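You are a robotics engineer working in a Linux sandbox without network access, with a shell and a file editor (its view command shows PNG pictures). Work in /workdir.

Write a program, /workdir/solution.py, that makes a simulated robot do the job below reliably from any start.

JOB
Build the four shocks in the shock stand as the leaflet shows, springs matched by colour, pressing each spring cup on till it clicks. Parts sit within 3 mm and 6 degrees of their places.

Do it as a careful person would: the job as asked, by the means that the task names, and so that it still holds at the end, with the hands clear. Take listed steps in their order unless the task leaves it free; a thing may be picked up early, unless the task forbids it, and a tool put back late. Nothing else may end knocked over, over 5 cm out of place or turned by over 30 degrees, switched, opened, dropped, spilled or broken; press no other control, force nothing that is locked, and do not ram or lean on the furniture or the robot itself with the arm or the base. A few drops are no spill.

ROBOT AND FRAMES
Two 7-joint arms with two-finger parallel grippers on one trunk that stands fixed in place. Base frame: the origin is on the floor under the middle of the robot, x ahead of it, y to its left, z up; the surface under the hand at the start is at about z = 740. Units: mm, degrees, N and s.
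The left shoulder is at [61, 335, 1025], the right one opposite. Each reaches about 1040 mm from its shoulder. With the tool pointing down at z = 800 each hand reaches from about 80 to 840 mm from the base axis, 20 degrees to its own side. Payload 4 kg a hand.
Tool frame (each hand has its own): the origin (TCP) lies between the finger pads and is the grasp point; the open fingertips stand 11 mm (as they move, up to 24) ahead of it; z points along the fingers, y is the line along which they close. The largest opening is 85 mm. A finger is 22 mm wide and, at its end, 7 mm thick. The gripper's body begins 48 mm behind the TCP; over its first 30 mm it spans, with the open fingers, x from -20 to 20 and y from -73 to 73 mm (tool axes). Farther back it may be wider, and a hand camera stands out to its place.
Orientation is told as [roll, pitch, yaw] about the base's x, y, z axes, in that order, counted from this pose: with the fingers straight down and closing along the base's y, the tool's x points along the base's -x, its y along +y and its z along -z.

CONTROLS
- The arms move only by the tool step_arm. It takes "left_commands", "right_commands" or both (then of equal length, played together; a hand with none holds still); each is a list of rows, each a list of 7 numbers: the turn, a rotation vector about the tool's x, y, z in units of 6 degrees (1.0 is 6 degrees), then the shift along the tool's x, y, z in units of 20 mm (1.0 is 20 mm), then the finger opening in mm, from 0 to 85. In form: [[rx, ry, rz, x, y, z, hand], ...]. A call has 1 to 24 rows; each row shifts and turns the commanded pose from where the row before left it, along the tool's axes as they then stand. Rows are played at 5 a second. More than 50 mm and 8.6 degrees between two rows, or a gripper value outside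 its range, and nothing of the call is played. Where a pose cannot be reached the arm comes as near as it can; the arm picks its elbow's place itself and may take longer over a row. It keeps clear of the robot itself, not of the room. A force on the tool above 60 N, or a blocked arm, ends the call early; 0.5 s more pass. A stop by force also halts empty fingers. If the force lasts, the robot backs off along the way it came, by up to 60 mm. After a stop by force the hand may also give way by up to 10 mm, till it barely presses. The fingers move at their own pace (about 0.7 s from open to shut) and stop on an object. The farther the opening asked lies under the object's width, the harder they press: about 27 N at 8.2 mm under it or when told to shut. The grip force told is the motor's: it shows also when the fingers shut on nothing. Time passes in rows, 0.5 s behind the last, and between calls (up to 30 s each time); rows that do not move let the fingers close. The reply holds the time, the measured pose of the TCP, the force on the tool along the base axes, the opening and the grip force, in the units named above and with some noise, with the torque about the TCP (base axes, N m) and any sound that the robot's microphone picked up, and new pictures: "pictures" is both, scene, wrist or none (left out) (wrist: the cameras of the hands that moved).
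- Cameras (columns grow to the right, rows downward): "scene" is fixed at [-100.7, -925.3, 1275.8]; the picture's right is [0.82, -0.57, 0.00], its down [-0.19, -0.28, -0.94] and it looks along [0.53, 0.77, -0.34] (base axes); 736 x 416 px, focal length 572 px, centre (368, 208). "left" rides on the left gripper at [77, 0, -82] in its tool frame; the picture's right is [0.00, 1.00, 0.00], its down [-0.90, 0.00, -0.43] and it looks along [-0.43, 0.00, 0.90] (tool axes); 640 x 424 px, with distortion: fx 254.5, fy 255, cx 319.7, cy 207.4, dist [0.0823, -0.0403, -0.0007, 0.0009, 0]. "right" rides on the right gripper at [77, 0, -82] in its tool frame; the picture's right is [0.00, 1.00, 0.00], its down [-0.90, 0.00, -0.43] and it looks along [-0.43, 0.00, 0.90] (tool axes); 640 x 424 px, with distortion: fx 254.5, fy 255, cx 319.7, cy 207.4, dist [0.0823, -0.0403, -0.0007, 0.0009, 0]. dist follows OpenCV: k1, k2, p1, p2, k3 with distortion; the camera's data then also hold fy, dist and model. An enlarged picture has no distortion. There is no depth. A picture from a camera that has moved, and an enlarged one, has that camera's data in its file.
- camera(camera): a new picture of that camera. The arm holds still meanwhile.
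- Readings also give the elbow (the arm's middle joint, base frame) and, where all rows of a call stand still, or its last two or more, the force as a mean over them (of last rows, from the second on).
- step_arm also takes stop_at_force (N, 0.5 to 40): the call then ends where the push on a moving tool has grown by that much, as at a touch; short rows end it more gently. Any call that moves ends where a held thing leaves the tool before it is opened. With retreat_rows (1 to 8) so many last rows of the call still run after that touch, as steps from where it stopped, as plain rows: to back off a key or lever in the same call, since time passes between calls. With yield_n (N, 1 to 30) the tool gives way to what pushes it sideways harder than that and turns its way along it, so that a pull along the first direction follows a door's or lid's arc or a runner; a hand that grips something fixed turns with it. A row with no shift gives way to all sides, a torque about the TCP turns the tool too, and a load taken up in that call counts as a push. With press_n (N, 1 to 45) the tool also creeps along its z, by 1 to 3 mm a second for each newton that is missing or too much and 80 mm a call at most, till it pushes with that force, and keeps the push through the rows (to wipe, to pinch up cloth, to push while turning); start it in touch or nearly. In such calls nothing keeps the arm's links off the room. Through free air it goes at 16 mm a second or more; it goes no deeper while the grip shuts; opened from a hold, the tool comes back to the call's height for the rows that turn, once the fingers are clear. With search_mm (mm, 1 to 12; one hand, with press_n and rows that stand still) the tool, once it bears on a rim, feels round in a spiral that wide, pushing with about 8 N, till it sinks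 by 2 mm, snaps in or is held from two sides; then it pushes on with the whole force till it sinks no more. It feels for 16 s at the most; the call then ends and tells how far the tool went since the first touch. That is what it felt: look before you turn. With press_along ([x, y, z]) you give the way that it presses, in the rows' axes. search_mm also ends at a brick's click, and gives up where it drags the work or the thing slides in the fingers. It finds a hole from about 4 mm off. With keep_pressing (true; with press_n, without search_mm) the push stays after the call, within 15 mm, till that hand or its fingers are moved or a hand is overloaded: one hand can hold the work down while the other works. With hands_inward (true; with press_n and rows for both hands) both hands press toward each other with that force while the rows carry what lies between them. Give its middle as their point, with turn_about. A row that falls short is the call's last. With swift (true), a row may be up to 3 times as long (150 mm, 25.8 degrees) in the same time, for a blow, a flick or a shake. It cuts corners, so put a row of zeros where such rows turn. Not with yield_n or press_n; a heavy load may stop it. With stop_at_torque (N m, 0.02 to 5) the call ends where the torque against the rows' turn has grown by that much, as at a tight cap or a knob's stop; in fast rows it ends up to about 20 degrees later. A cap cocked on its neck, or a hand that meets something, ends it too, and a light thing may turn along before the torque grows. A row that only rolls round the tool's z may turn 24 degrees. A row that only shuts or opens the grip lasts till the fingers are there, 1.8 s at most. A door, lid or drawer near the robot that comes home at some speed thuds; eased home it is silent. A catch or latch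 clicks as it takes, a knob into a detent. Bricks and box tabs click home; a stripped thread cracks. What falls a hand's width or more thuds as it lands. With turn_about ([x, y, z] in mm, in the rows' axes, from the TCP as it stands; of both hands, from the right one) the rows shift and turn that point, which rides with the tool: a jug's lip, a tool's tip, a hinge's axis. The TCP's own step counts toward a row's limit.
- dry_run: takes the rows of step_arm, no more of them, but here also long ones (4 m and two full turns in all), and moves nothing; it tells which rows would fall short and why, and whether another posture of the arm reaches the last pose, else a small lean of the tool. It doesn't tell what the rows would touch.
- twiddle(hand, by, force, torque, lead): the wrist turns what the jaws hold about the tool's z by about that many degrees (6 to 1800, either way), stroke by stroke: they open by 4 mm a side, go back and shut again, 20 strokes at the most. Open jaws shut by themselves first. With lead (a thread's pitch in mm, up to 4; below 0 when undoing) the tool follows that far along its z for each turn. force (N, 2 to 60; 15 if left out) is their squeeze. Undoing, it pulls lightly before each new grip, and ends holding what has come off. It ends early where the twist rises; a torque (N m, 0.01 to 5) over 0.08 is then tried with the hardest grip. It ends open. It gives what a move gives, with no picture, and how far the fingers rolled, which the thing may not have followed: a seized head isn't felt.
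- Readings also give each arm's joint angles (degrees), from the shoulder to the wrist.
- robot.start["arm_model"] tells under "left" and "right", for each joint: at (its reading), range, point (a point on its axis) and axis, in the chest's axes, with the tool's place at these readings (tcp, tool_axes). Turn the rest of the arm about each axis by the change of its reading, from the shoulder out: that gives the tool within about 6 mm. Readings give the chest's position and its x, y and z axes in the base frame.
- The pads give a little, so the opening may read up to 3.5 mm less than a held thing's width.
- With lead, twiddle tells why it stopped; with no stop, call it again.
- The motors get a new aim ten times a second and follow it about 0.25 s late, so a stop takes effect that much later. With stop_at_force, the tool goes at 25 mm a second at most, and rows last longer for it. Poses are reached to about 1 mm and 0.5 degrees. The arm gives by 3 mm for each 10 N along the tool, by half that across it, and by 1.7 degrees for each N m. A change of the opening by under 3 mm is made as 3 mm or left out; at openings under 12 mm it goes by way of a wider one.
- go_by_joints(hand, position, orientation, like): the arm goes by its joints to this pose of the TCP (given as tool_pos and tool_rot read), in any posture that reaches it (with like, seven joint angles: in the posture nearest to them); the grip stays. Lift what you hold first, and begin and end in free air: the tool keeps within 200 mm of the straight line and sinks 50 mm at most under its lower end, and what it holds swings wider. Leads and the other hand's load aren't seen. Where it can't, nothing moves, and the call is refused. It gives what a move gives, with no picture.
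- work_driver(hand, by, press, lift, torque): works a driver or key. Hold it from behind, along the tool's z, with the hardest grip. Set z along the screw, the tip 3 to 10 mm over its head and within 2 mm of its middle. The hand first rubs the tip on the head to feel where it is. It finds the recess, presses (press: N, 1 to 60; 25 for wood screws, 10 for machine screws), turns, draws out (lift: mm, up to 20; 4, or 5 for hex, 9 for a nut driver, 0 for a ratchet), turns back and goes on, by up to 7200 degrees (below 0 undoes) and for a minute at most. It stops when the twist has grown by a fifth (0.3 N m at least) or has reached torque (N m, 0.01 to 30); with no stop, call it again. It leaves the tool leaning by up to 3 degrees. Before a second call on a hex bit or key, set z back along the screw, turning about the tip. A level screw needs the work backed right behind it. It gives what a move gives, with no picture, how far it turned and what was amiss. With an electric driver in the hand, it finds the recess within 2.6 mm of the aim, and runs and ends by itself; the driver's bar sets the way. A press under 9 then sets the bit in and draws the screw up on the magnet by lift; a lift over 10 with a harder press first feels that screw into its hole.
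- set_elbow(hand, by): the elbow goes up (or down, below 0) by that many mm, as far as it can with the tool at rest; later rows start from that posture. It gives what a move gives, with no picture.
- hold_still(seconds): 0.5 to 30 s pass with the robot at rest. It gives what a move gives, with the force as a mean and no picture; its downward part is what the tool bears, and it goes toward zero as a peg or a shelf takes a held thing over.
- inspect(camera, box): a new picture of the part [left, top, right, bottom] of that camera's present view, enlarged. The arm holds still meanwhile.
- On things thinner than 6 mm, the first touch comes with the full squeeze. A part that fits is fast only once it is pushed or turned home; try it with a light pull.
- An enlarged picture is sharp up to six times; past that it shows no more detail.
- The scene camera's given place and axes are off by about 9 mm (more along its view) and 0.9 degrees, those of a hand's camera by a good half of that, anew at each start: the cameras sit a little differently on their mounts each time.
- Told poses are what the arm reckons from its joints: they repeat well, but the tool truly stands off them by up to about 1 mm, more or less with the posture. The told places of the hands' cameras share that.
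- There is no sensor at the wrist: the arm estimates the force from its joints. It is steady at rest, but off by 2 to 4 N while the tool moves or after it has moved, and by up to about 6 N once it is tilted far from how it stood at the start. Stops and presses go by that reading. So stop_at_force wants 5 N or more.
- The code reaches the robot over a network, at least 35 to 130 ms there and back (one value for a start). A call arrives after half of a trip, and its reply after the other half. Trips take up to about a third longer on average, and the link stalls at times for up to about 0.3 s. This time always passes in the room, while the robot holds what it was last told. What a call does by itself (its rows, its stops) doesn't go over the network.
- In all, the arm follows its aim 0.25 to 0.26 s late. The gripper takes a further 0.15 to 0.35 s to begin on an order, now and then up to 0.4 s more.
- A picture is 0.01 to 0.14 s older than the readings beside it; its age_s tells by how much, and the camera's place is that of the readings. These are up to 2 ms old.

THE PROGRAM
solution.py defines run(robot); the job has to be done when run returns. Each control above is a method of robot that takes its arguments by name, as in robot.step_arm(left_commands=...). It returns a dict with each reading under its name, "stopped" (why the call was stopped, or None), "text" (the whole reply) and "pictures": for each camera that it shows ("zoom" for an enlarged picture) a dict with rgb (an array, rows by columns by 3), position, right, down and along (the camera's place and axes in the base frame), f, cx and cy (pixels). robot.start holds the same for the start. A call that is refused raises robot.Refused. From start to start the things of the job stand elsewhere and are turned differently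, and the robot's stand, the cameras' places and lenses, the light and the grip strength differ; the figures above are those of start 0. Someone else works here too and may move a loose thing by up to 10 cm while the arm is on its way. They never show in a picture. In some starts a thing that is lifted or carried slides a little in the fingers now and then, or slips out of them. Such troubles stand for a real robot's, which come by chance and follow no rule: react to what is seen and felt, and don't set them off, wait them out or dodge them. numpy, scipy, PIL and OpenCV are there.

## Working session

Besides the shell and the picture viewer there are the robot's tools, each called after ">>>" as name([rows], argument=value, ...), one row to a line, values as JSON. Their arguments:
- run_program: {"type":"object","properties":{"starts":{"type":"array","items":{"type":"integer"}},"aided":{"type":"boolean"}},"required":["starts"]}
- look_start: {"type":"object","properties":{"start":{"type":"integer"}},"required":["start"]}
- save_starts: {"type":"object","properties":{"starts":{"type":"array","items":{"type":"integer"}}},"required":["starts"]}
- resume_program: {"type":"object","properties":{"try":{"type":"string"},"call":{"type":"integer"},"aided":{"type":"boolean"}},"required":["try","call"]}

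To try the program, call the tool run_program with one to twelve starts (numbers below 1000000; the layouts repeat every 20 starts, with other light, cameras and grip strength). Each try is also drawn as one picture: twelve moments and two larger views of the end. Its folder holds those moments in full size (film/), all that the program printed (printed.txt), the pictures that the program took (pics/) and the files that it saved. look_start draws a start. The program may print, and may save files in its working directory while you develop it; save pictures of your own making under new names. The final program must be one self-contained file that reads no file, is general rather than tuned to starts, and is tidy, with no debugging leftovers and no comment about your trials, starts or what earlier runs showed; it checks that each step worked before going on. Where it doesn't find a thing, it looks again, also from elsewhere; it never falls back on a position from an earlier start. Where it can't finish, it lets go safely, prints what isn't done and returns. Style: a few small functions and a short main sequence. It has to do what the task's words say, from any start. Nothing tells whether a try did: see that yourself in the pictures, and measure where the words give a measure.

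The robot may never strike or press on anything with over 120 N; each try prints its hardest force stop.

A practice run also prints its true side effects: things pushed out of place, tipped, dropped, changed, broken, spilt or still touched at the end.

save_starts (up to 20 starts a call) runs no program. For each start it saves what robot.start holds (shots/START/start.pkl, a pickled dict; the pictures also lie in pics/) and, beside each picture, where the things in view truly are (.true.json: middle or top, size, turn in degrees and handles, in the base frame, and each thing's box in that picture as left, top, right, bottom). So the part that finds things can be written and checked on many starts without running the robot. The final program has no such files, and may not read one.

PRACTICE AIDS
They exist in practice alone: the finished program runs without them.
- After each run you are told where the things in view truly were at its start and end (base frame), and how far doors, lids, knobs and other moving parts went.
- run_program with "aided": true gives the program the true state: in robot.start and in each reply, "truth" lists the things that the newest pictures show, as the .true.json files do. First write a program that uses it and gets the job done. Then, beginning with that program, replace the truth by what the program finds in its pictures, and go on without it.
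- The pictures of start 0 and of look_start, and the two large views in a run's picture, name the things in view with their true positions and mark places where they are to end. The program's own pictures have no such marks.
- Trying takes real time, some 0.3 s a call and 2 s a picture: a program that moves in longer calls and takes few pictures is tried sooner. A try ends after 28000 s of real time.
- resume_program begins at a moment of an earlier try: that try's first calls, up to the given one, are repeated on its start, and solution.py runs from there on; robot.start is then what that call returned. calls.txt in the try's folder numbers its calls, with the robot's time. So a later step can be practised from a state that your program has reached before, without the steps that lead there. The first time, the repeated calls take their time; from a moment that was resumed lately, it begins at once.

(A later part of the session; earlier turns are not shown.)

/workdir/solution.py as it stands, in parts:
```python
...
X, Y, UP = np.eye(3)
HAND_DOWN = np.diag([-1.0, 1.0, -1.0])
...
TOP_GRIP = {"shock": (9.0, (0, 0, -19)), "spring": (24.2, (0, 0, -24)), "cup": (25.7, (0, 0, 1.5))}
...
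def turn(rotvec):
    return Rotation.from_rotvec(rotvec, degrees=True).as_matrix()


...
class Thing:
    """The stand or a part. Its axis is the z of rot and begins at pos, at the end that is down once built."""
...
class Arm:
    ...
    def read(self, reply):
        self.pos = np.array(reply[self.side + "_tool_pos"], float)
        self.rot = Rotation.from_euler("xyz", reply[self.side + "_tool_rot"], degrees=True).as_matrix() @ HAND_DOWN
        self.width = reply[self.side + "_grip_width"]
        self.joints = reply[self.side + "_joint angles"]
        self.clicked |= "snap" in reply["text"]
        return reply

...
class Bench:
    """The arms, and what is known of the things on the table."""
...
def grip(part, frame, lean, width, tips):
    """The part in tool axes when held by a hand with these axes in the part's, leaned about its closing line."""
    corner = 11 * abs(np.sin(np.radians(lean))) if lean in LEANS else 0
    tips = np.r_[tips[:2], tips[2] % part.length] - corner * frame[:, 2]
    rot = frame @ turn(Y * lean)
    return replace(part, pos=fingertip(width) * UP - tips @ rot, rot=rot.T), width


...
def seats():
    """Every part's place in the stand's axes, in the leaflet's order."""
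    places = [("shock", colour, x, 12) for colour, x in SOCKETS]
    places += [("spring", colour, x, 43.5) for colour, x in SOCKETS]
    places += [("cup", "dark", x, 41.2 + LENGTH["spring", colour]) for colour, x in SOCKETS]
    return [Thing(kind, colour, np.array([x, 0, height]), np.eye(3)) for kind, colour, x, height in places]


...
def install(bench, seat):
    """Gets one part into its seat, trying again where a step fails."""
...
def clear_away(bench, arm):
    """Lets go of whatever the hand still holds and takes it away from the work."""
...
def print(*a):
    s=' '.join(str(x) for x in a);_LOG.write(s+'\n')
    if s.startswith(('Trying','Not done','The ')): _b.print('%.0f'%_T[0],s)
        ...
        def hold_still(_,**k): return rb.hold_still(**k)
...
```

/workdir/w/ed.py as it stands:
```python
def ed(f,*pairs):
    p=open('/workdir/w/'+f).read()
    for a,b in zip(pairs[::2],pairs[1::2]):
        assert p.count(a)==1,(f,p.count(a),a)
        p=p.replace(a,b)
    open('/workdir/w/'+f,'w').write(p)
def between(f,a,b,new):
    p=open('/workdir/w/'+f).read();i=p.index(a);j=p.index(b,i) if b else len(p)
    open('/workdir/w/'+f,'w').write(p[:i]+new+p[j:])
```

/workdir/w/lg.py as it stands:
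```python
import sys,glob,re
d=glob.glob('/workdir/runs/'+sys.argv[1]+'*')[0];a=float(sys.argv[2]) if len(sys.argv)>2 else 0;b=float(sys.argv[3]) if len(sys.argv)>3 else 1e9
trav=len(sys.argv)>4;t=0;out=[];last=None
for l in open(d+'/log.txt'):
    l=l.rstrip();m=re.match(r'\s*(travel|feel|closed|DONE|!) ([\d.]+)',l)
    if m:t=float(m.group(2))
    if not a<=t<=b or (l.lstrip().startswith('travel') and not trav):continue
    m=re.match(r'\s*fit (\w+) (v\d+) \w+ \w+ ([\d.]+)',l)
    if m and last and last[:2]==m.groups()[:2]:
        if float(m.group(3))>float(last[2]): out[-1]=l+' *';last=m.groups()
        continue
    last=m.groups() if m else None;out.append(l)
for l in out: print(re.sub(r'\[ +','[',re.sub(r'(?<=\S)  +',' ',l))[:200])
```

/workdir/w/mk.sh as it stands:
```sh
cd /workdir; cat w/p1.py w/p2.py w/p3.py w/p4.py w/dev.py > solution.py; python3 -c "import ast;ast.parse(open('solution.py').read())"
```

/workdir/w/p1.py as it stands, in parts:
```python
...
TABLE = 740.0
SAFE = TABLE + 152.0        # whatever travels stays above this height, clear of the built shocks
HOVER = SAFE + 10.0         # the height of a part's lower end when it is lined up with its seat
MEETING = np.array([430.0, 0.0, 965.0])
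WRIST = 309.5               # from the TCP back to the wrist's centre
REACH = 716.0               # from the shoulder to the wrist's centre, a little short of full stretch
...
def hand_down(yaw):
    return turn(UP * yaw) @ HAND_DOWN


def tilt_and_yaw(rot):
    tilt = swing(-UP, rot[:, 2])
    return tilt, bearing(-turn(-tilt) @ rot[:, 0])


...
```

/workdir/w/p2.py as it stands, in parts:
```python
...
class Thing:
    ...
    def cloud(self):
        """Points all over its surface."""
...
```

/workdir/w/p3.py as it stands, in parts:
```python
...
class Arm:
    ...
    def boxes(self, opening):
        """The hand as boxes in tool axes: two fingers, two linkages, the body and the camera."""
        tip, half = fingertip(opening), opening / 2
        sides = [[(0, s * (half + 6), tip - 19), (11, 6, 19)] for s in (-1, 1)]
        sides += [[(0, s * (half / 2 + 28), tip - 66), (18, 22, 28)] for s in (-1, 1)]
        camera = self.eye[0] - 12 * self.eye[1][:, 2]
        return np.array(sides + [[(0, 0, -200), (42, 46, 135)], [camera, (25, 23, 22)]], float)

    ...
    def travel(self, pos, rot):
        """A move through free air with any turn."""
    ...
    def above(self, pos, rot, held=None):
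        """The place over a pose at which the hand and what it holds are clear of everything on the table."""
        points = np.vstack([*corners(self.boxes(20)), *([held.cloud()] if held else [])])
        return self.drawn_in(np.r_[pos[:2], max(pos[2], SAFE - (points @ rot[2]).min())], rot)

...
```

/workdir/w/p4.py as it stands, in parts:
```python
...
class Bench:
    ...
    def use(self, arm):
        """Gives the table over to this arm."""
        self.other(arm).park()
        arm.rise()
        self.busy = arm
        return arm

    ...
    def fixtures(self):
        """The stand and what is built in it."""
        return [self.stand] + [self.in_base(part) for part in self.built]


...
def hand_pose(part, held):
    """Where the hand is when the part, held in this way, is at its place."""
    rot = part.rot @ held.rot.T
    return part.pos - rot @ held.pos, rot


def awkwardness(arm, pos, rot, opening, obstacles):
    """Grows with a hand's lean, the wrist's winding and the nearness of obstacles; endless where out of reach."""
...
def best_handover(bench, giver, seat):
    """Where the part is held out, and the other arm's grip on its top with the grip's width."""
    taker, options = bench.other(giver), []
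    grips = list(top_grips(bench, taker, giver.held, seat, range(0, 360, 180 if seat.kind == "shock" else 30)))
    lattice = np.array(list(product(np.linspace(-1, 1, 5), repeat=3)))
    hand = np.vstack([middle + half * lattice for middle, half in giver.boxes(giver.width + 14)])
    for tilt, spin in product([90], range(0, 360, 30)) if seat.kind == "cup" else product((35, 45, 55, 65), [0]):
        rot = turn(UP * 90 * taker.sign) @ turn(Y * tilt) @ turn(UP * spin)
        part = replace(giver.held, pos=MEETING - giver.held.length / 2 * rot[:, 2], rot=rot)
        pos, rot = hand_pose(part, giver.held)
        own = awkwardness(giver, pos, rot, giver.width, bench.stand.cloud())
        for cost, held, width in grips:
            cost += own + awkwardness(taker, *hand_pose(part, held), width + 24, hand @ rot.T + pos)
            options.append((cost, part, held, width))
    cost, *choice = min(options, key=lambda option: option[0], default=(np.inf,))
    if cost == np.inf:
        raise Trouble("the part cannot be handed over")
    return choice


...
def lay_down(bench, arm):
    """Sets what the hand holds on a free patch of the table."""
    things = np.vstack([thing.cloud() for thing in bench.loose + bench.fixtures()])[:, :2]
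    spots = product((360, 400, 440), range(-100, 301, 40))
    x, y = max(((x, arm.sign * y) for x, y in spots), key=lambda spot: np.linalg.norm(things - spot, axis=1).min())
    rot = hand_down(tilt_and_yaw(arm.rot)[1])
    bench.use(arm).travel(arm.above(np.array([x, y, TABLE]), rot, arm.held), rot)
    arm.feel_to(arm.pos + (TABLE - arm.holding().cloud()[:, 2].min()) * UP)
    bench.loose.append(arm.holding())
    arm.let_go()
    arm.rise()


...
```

View /workdir/w/a.png

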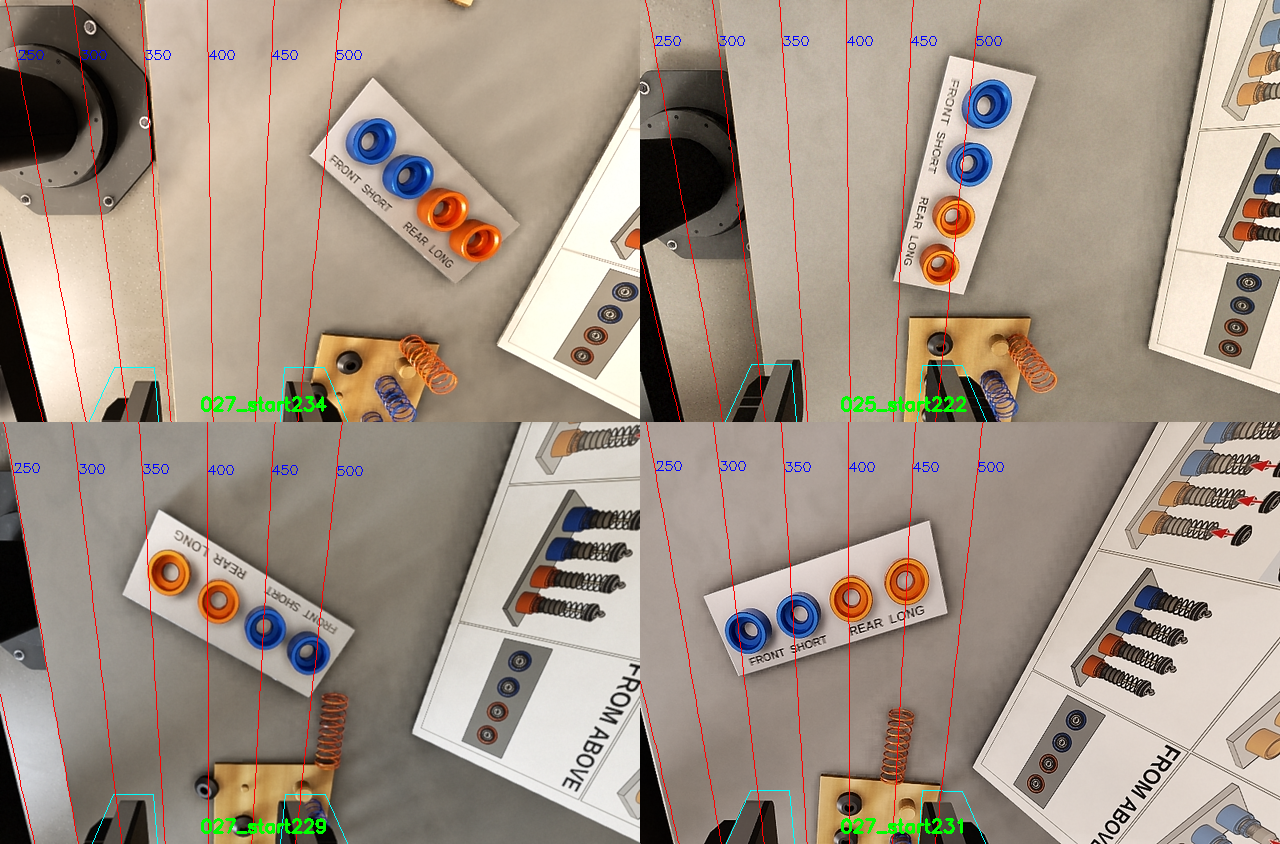

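```bash
cd /workdir/w; cp p1.py p1.bak; cp p4.py p4.bak; python3 - <<'E'
from ed import *
ed('p1.py','MEETING = np.array([430.0, 0.0, 965.0])\n','MEETING = np.array([430.0, 0.0, 965.0])     # the nearest place at which both hands have room to meet\n')
ed('p4.py','''    hand = np.vstack([middle + half * lattice for middle, half in giver.boxes(giver.width + 14)])
''','''    hand = np.vstack([middle + half * lattice for middle, half in giver.boxes(giver.width + 14)])
    fixed = np.vstack([thing.cloud() for thing in bench.fixtures()])
    meeting = np.maximum(MEETING, bench.stand.pos * X)      # well in from the table's edge
''','pos=MEETING - giver','pos=meeting - giver',
'''        own = awkwardness(giver, pos, rot, giver.width, bench.stand.cloud())
        for cost, held, width in grips:
            cost += own + awkwardness(taker, *hand_pose(part, held), width + 24, hand @ rot.T + pos)
''','''        own = awkwardness(giver, pos, rot, giver.width, fixed)
        obstacles = np.vstack([hand @ rot.T + pos, fixed[fixed[:, 2] > SAFE - 40]])
        for cost, held, width in grips:
            cost += own + awkwardness(taker, *hand_pose(part, held), width + 24, obstacles)
''',
'''    """Sets what the hand holds on a free patch of the table."""
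    things = np.vstack([thing.cloud() for thing in bench.loose + bench.fixtures()])[:, :2]
    spots = product((360, 400, 440), range(-100, 301, 40))
    x, y = max(((x, arm.sign * y) for x, y in spots), key=lambda spot: np.linalg.norm(things - spot, axis=1).min())
    rot = hand_down(tilt_and_yaw(arm.rot)[1])
    bench.use(arm).travel(arm.above(np.array([x, y, TABLE]), rot, arm.held), rot)
''','''    """Sets what the hand holds on a free patch of the table near the stand."""
    things = np.vstack([thing.cloud() for thing in bench.loose + bench.fixtures()])
    spots = [bench.stand.pos + (x, y, 0) for x, y in product((-90, -50), range(-120, 121, 40))]
    spot = max(spots, key=lambda spot: np.linalg.norm((things - spot)[:, :2], axis=1).min())
    rot = hand_down(tilt_and_yaw(arm.rot)[1])
    bench.use(arm).travel(arm.above(spot, rot, arm.held), rot)
''')
E
grep -n "stand.pos\b" p4.py | head -30; sed -n '/^def best_handover/,/^# ---/p' p4.py; for i in 0 3 9 11 15; do python3 plan.py $i; done 2>&1 | cut -c1-170 | head -40
```

```text
26:        return part.carried(self.stand.pos, self.stand.rot)
60:    for centre in stations(bench.stand.pos[1] if bench.stand else 20):
103:        enough = 0.65 if part.middle[0] > bench.stand.pos[0] + 150 else 0.35
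110:    at_stand = np.linalg.norm((centre - bench.stand.pos)[:2]) < 130
112:    views = survey(bench.use(bench.left if centre[1] > bench.stand.pos[1] else bench.right), centre, radius)
130:    unsearched = stations(bench.stand.pos[1]) + stations(bench.stand.pos[1] - 60)
219:    back = max(bench.stand.pos[0], *(thing.cloud()[:, 0].max() + 60 * on_board for thing in near + [part]))
256:    meeting = np.maximum(MEETING, bench.stand.pos * X)      # well in from the table's edge
429:            rot = hand_down(bearing(bench.stand.pos - arm.shoulder) + arm.sign * winding)
456:    spots = [bench.stand.pos + (x, y, 0) for x, y in product((-90, -50), range(-120, 121, 40))]
519:            scan(bench, stations(bench.stand.pos[1])[station], 160, None)
def best_handover(bench, giver, seat):
    """Where the part is held out, and the other arm's grip on its top with the grip's width."""
    taker, options = bench.other(giver), []
    grips = list(top_grips(bench, taker, giver.held, seat, range(0, 360, 180 if seat.kind == "shock" else 30)))
    lattice = np.array(list(product(np.linspace(-1, 1, 5), repeat=3)))
    hand = np.vstack([middle + half * lattice for middle, half in giver.boxes(giver.width + 14)])
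    fixed = np.vstack([thing.cloud() for thing in bench.fixtures()])
    meeting = np.maximum(MEETING, bench.stand.pos * X)      # well in from the table's edge
    for tilt, spin in product([90], range(0, 360, 30)) if seat.kind == "cup" else product((35, 45, 55, 65), [0]):
        rot = turn(UP * 90 * taker.sign) @ turn(Y * tilt) @ turn(UP * spin)
        part = replace(giver.held, pos=meeting - giver.held.length / 2 * rot[:, 2], rot=rot)
        pos, rot = hand_pose(part, giver.held)
        own = awkwardness(giver, pos, rot, giver.width, fixed)
        obstacles = np.vstack([hand @ rot.T + pos, fixed[fixed[:, 2] > SAFE - 40]])
        for cost, held, width in grips:
            cost += own + awkwardness(taker, *hand_pose(part, held), width + 24, obstacles)
            options.append((cost, part, held, width))
    cost, *choice = min(options, key=lambda option: option[0], default=(np.inf,))
    if cost == np.inf:
        raise Trouble("the part cannot be handed over")
    return choice


# ---------------------------------------------------------------- handling parts
0
   shb pick l t0 w179 c6 lf115 | give t45 w124 take t45 w121 c31 | put r t0 w90 c67 lf90 cost0.3
   shb pick l t0 w195 c4 lf66 | give t45 w124 take t45 w121 c31 | put r t0 w90 c16 lf123 cost0.3
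   sho pick l t0 w184 c5 lf82 | give t45 w123 take t45 w121 c48 | put r t0 w91 c17 lf164 cost0.3
   sho pick l t0 w190 c180 lf68 | give t45 w123 take t45 w121 c48 | put r t0 w91 c15 lf197 cost0.3
3
   shb pick l t0 w178 c4 lf92 | give t45 w123 take t45 w121 c31 | put r t0 w188 c67 lf149 cost0.1
   shb pick l t0 w194 c5 lf78 | give t45 w123 take t45 w121 c31 | put r t0 w184 c15 lf129 cost0.1
   sho pick l t0 w183 c5 lf77 | give t45 w123 take t45 w120 c48 | put r t0 w180 c17 lf116 cost0.1
   spo pick r t8 w185 c78 lf128 | give t52 w122 take t45 w153 c25 | put l t0 w150 c21 lf95 cost0.0
9
   shb pick l t0 w177 c5 lf112 | give t45 w130 take t45 w128 c30 | put r t0 w155 c67 lf118 cost0.0
   sho pick l t0 w184 c5 lf106 | give t45 w130 take t45 w127 c48 | put r t0 w164 c17 lf198 cost0.0
   spo pick l t7 w132 c17 lf39 | give t36 w130 take t45 w189 c8 | put r t0 w104 c15 lf190 cost0.2
   cud pick l t22 w235 c19 lf188 | put l t0 w160 c15 lf119 cost0.0
11
   shb pick l t0 w185 c5 lf194 | give t45 w130 take t45 w128 c31 | put r t0 w123 c67 lf223 cost0.1
   shb pick l t0 w207 c5 lf151 | give t45 w130 take t45 w128 c31 | put r t0 w120 c16 lf191 cost0.1
   sho pick l t0 w193 c5 lf179 | give t45 w130 take t45 w127 c48 | put r t0 w117 c17 lf167 cost0.1
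   spo pick r t0 w119 c25 lf37 | give t45 w130 take t45 w159 c18 | put l t0 w91 c15 lf152 cost0.3
   spo pick r t8 w180 c78 lf110 | give t52 w129 take t45 w159 c25 | put l t0 w207 c15 lf103 cost0.3
15
   shb pick l t0 w157 c5 lf93 | give t34 w123 take t39 w301 c24 | put r t15 w221 c67 lf152 cost1.1
   shb pick l t0 w175 c5 lf106 | give t45 w123 take t37 w121 c16 | put r t7 w38 c16 lf155 cost1.4
   sho pick l t0 w163 c5 lf93 | give t45 w122 take t37 w121 c34 | put r t7 w35 c17 lf160 cost1.5
   spb pick r t7 w117 c12 lf159 | put r t7 w137 c14 lf117 cost0.2
   spo pick r t8 w126 c78 lf31 | give t52 w122 take t45 w152 c25 | put l t0 w152 c15 lf121 cost0.0
```

```bash
cd /workdir/w; python3 - <<'E'
from ed import *
ed('p4.py','obstacles = np.vstack([hand @ rot.T + pos, fixed[fixed[:, 2] > SAFE - 40]])','obstacles = np.vstack([hand @ rot.T + pos, fixed])')
E
cd ..; grep "CAL\|^DONE" runs/016_start203/log.txt | tail -14 | cut -c1-90; n=$(grep -n -m1 "not seen in the fingers" runs/016_start203/log.txt | cut -d: -f1); head -$n runs/016_start203/log.txt | grep "closed\|travel\|renew" | tail -4;  python3 w/lg.py 016_start203 0 5000 | grep -A14 -m1 "not seen in the fingers" | grep -v measure_held | cut -c1-140
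```

```text
CAL left [-0.8  0.8 -1.5 -0.1  0.3  0.2]  yaw -58.2 v6
CAL right [-4.  -4.6  1.4 -0.4  0.  -0.1]  yaw -58.1 v14
DONE 188.6 shock -66
DONE 335.1 shock -22
DONE 419.5 shock 22
DONE 497.5 shock 66
DONE 553.5 spring -66.0
DONE 610.8 spring -22.0
DONE 660.8 spring 22.0
DONE 726.6 spring 66.0
DONE 786.6 cup -66.0
DONE 841.8 cup -22.0
DONE 895.0 cup 22.0
DONE 1039.8 cup 66.0
        travel 904.4 right [ 490.4 -279.3  916.3] w189 D481 lean0 q [ 10  25   5 101  -3  55  -6]
  closed 916.0 right 25.5 F -0.4 grip 25.7
        travel 921.8 right [569.  -63.7 927.7] w116 D616 lean0 q [ 19  43 -17  68  12  71  56]
    fit renew_stand v98 stand both 0.82 at [533.9  -7.7 757. ] ax [  0   0 100] moved [-0.2  0.2  0. ] 0.0 
Trying again: the cup is not seen in the fingers.
    fit renew_stand v100 stand both 0.82 at [534.1 -7.8 757. ] ax [0 0 100] moved [0.2 -0.1 0. ] 0.0
Trying again: the cup is not seen in the fingers.
    fit renew_stand v102 stand both 0.82 at [534. -8. 757.] ax [0 0 100] moved [-0.1 -0.2 0. ] 0.0
Trying again: the cup is not seen in the fingers.
    fit renew_stand v104 stand both 0.80 at [533.9 -8. 757. ] ax [0 0 100] moved [-0.1 0. 0. ] 0.0
Trying again: the cup is not seen in the fingers.
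    feel 948.8 right goal [360. -301. 765.8] off [1.4 0.3 -0.6] F -0.2
  scan [361.4 -301.1 755. ] 85 v106 cpu 1.7
      cup dark 0.98 at [367.4 -304.3 745.3] ax [0 0 100]
  pick right cup dark 0.98 at [367.4 -304.3 745.3] ax [0 0 100] heldax [0. 0. -100.] yaw 177 cpu 0.5
    feel 967.5 right goal [367.4 -304.3 814.4] off [-0. -0.1 0.2] F 0.1
```

```bash
cd /workdir/w; grep -E " 92[0-9]\.[0-9] s" ../runs/016_start203/calls.txt | head -5; cat > resumetest.py <<'E'

def run(robot):
    st=dict(robot.hold_still(seconds=.5));st['pictures']={s:robot.camera(camera=s)['pictures'][s] for s in('left','right')}
    st['arm_model']={s:{'point':[None,[61,y,0]]} for s,y in(('left',335),('right',-335))};st['chest position']=[0,0,1024.7]
    class R:
        start=st
        def __getattr__(s,n): return getattr(robot,n)
    b=Bench(R());b.busy=b.right
    b.stand=Thing('stand','both',np.array([533.9,-7.7,740.]),turn(UP*-58.1))
    b.left.mount=np.array([-0.8,0.8,-1.5,-0.1,0.3,0.2]);b.right.mount=np.array([-4,-4.6,1.4,-.4,0,-.1]);b.built=seats()[:11]
    s=seats()[11];b.right.held=grip(s,HAND_DOWN,0,*TOP_GRIP['cup'])[0];b.right.opening=0.
    install(b,s)
    for a in b.arms: clear_away(b,a)
    _b.print('\n'.join(l[:110] for l in open('log.txt').read().split('\n') if 'travel' not in l and 'measure_held' not in l))
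E
bash mk.sh; cat resumetest.py >> ../solution.py
```

```text
503 921.8 s step_arm
504 922.9 s hold_still
505 922.9 s inspect
506 924.1 s hold_still
507 924.1 s inspect
```

>>> resume_program(try="016_start203", call=503)

```text
start 203: the program ran to its end; ended at 1003 s after 47 calls; force stops 0; side effects: none; picture: runs/028_start203/film.png
truly, at the start (base frame, mm): shock stand middle [534.0, -8.0, 757.0], turned -58.0 degrees; short shock absorber middle [547.0, 322.0, 764.0], turned 87.0 degrees; long shock absorber middle [554.0, 276.0, 764.0], turned 87.0 degrees; long shock absorber middle [552.0, 230.0, 764.0], turned 87.0 degrees; short shock absorber middle [541.0, 184.0, 764.0], turned 87.0 degrees; long coil spring middle [565.0, -199.0, 782.0], turned -100.0 degrees; short coil spring middle [557.0, -244.0, 773.0], turned -100.0 degrees; short coil spring middle [549.0, -290.0, 773.0], turned -100.0 degrees; long coil spring middle [614.0, -346.0, 752.0], turned 83.0 degrees; spring cup middle [479.0, -167.0, 752.0], turned 23.0 degrees; spring cup middle [498.0, -234.0, 752.0], turned -100.0 degrees; spring cup middle [490.0, -280.0, 752.0], turned -100.0 degrees; spring cup middle [482.0, -325.0, 752.0], turned -100.0 degrees; peg board middle [524.0, -262.0, 751.0], turned -100.0 degrees; notched board middle [554.0, 253.0, 752.0], turned -93.0 degrees; leaflet middle [768.0, 29.0, 873.0], turned -90.0 degrees
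truly, at the end (base frame, mm): shock stand middle [534.0, -8.0, 757.0], turned -58.0 degrees; short shock absorber middle [499.0, 49.0, 806.0], turned -58.0 degrees; long shock absorber middle [568.0, -64.0, 815.0], turned -56.0 degrees; long shock absorber middle [545.0, -26.0, 815.0], turned -57.0 degrees; short shock absorber middle [522.0, 11.0, 806.0], turned -58.0 degrees; long coil spring middle [544.0, -26.0, 820.0], turned -52.0 degrees; short coil spring middle [523.0, 11.0, 811.0], turned -72.0 degrees; short coil spring middle [499.0, 49.0, 811.0], turned -54.0 degrees; long coil spring middle [567.0, -65.0, 820.0], turned 164.0 degrees; spring cup middle [499.0, 49.0, 842.0], turned 81.0 degrees; spring cup middle [522.0, 11.0, 842.0], turned -52.0 degrees; spring cup middle [568.0, -64.0, 860.0], turned 64.0 degrees; spring cup middle [545.0, -26.0, 860.0], turned -103.0 degrees; peg board middle [524.0, -262.0, 751.0], turned -100.0 degrees; notched board middle [554.0, 253.0, 752.0], turned -93.0 degrees; sensor plug middle [634.0, 485.0, 746.0], turned 90.0 degrees
    feel 933.4 right goal [ 444.8 -128.9  765.5] off [-0.1  1.2 -0. ] F -0.9
  scan [ 444.7 -127.7  755. ] 85 v0 cpu 9.8 
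      cup dark 0.98 at [ 447.5 -126.   746.1] ax [  0   0 100] 
  pick right cup dark 0.98 at [ 447.5 -126.   746.1] ax [  0   0 100] heldax [   0.    0. -100.] yaw -173 cpu 
    feel 961.4 right goal [ 447.5 -126.   815.1] off [ 0.2 -0.6  0.5] F -0.3
    fit pick v2 cup dark 0.95 at [ 448.5 -127.9  745.9] ax [  0   0 100] moved [ 1.1 -1.8 -0.2] 0.2 
    feel 964.0 right goal [ 448.5 -127.9  799.9] off [-0.3  0.9 -0.2] F -0.6
    feel 966.4 right goal [ 448.5 -127.9  764.9] off [ 0.7 -0.6 -0.3] F 0.5
  closed 968.5 right 25.5 F -0.5 grip 25.3
    fit renew_stand v3 stand both 0.82 at [534.2  -6.6 757. ] ax [  0   0 100] moved [0.3 1.1 0. ] 0.0 
    feel 983.5 right goal [568.5 -62.1 879.5] off [-0.4  0.6  1.2] F 1.2
    fit is_seated v5 cup dark 0.90 at [568.4 -63.2 860.7] ax [ -5  -3 100] moved [-0.7 -0.6  1. ] 3.3 
    feel 990.7 right goal [569.1 -62.6 898.7] off [-0.6  0.2 -1.1] F -1.4
     ! 996.6 right [569.3 -62.  893.7] F -2.8 w 12.4  snap
DONE 1000.4 cup 66.0
```

```bash
cd /workdir/w; bash mk.sh; grep -c "resumetest\|CASES" ../solution.py
```

```text
0
```

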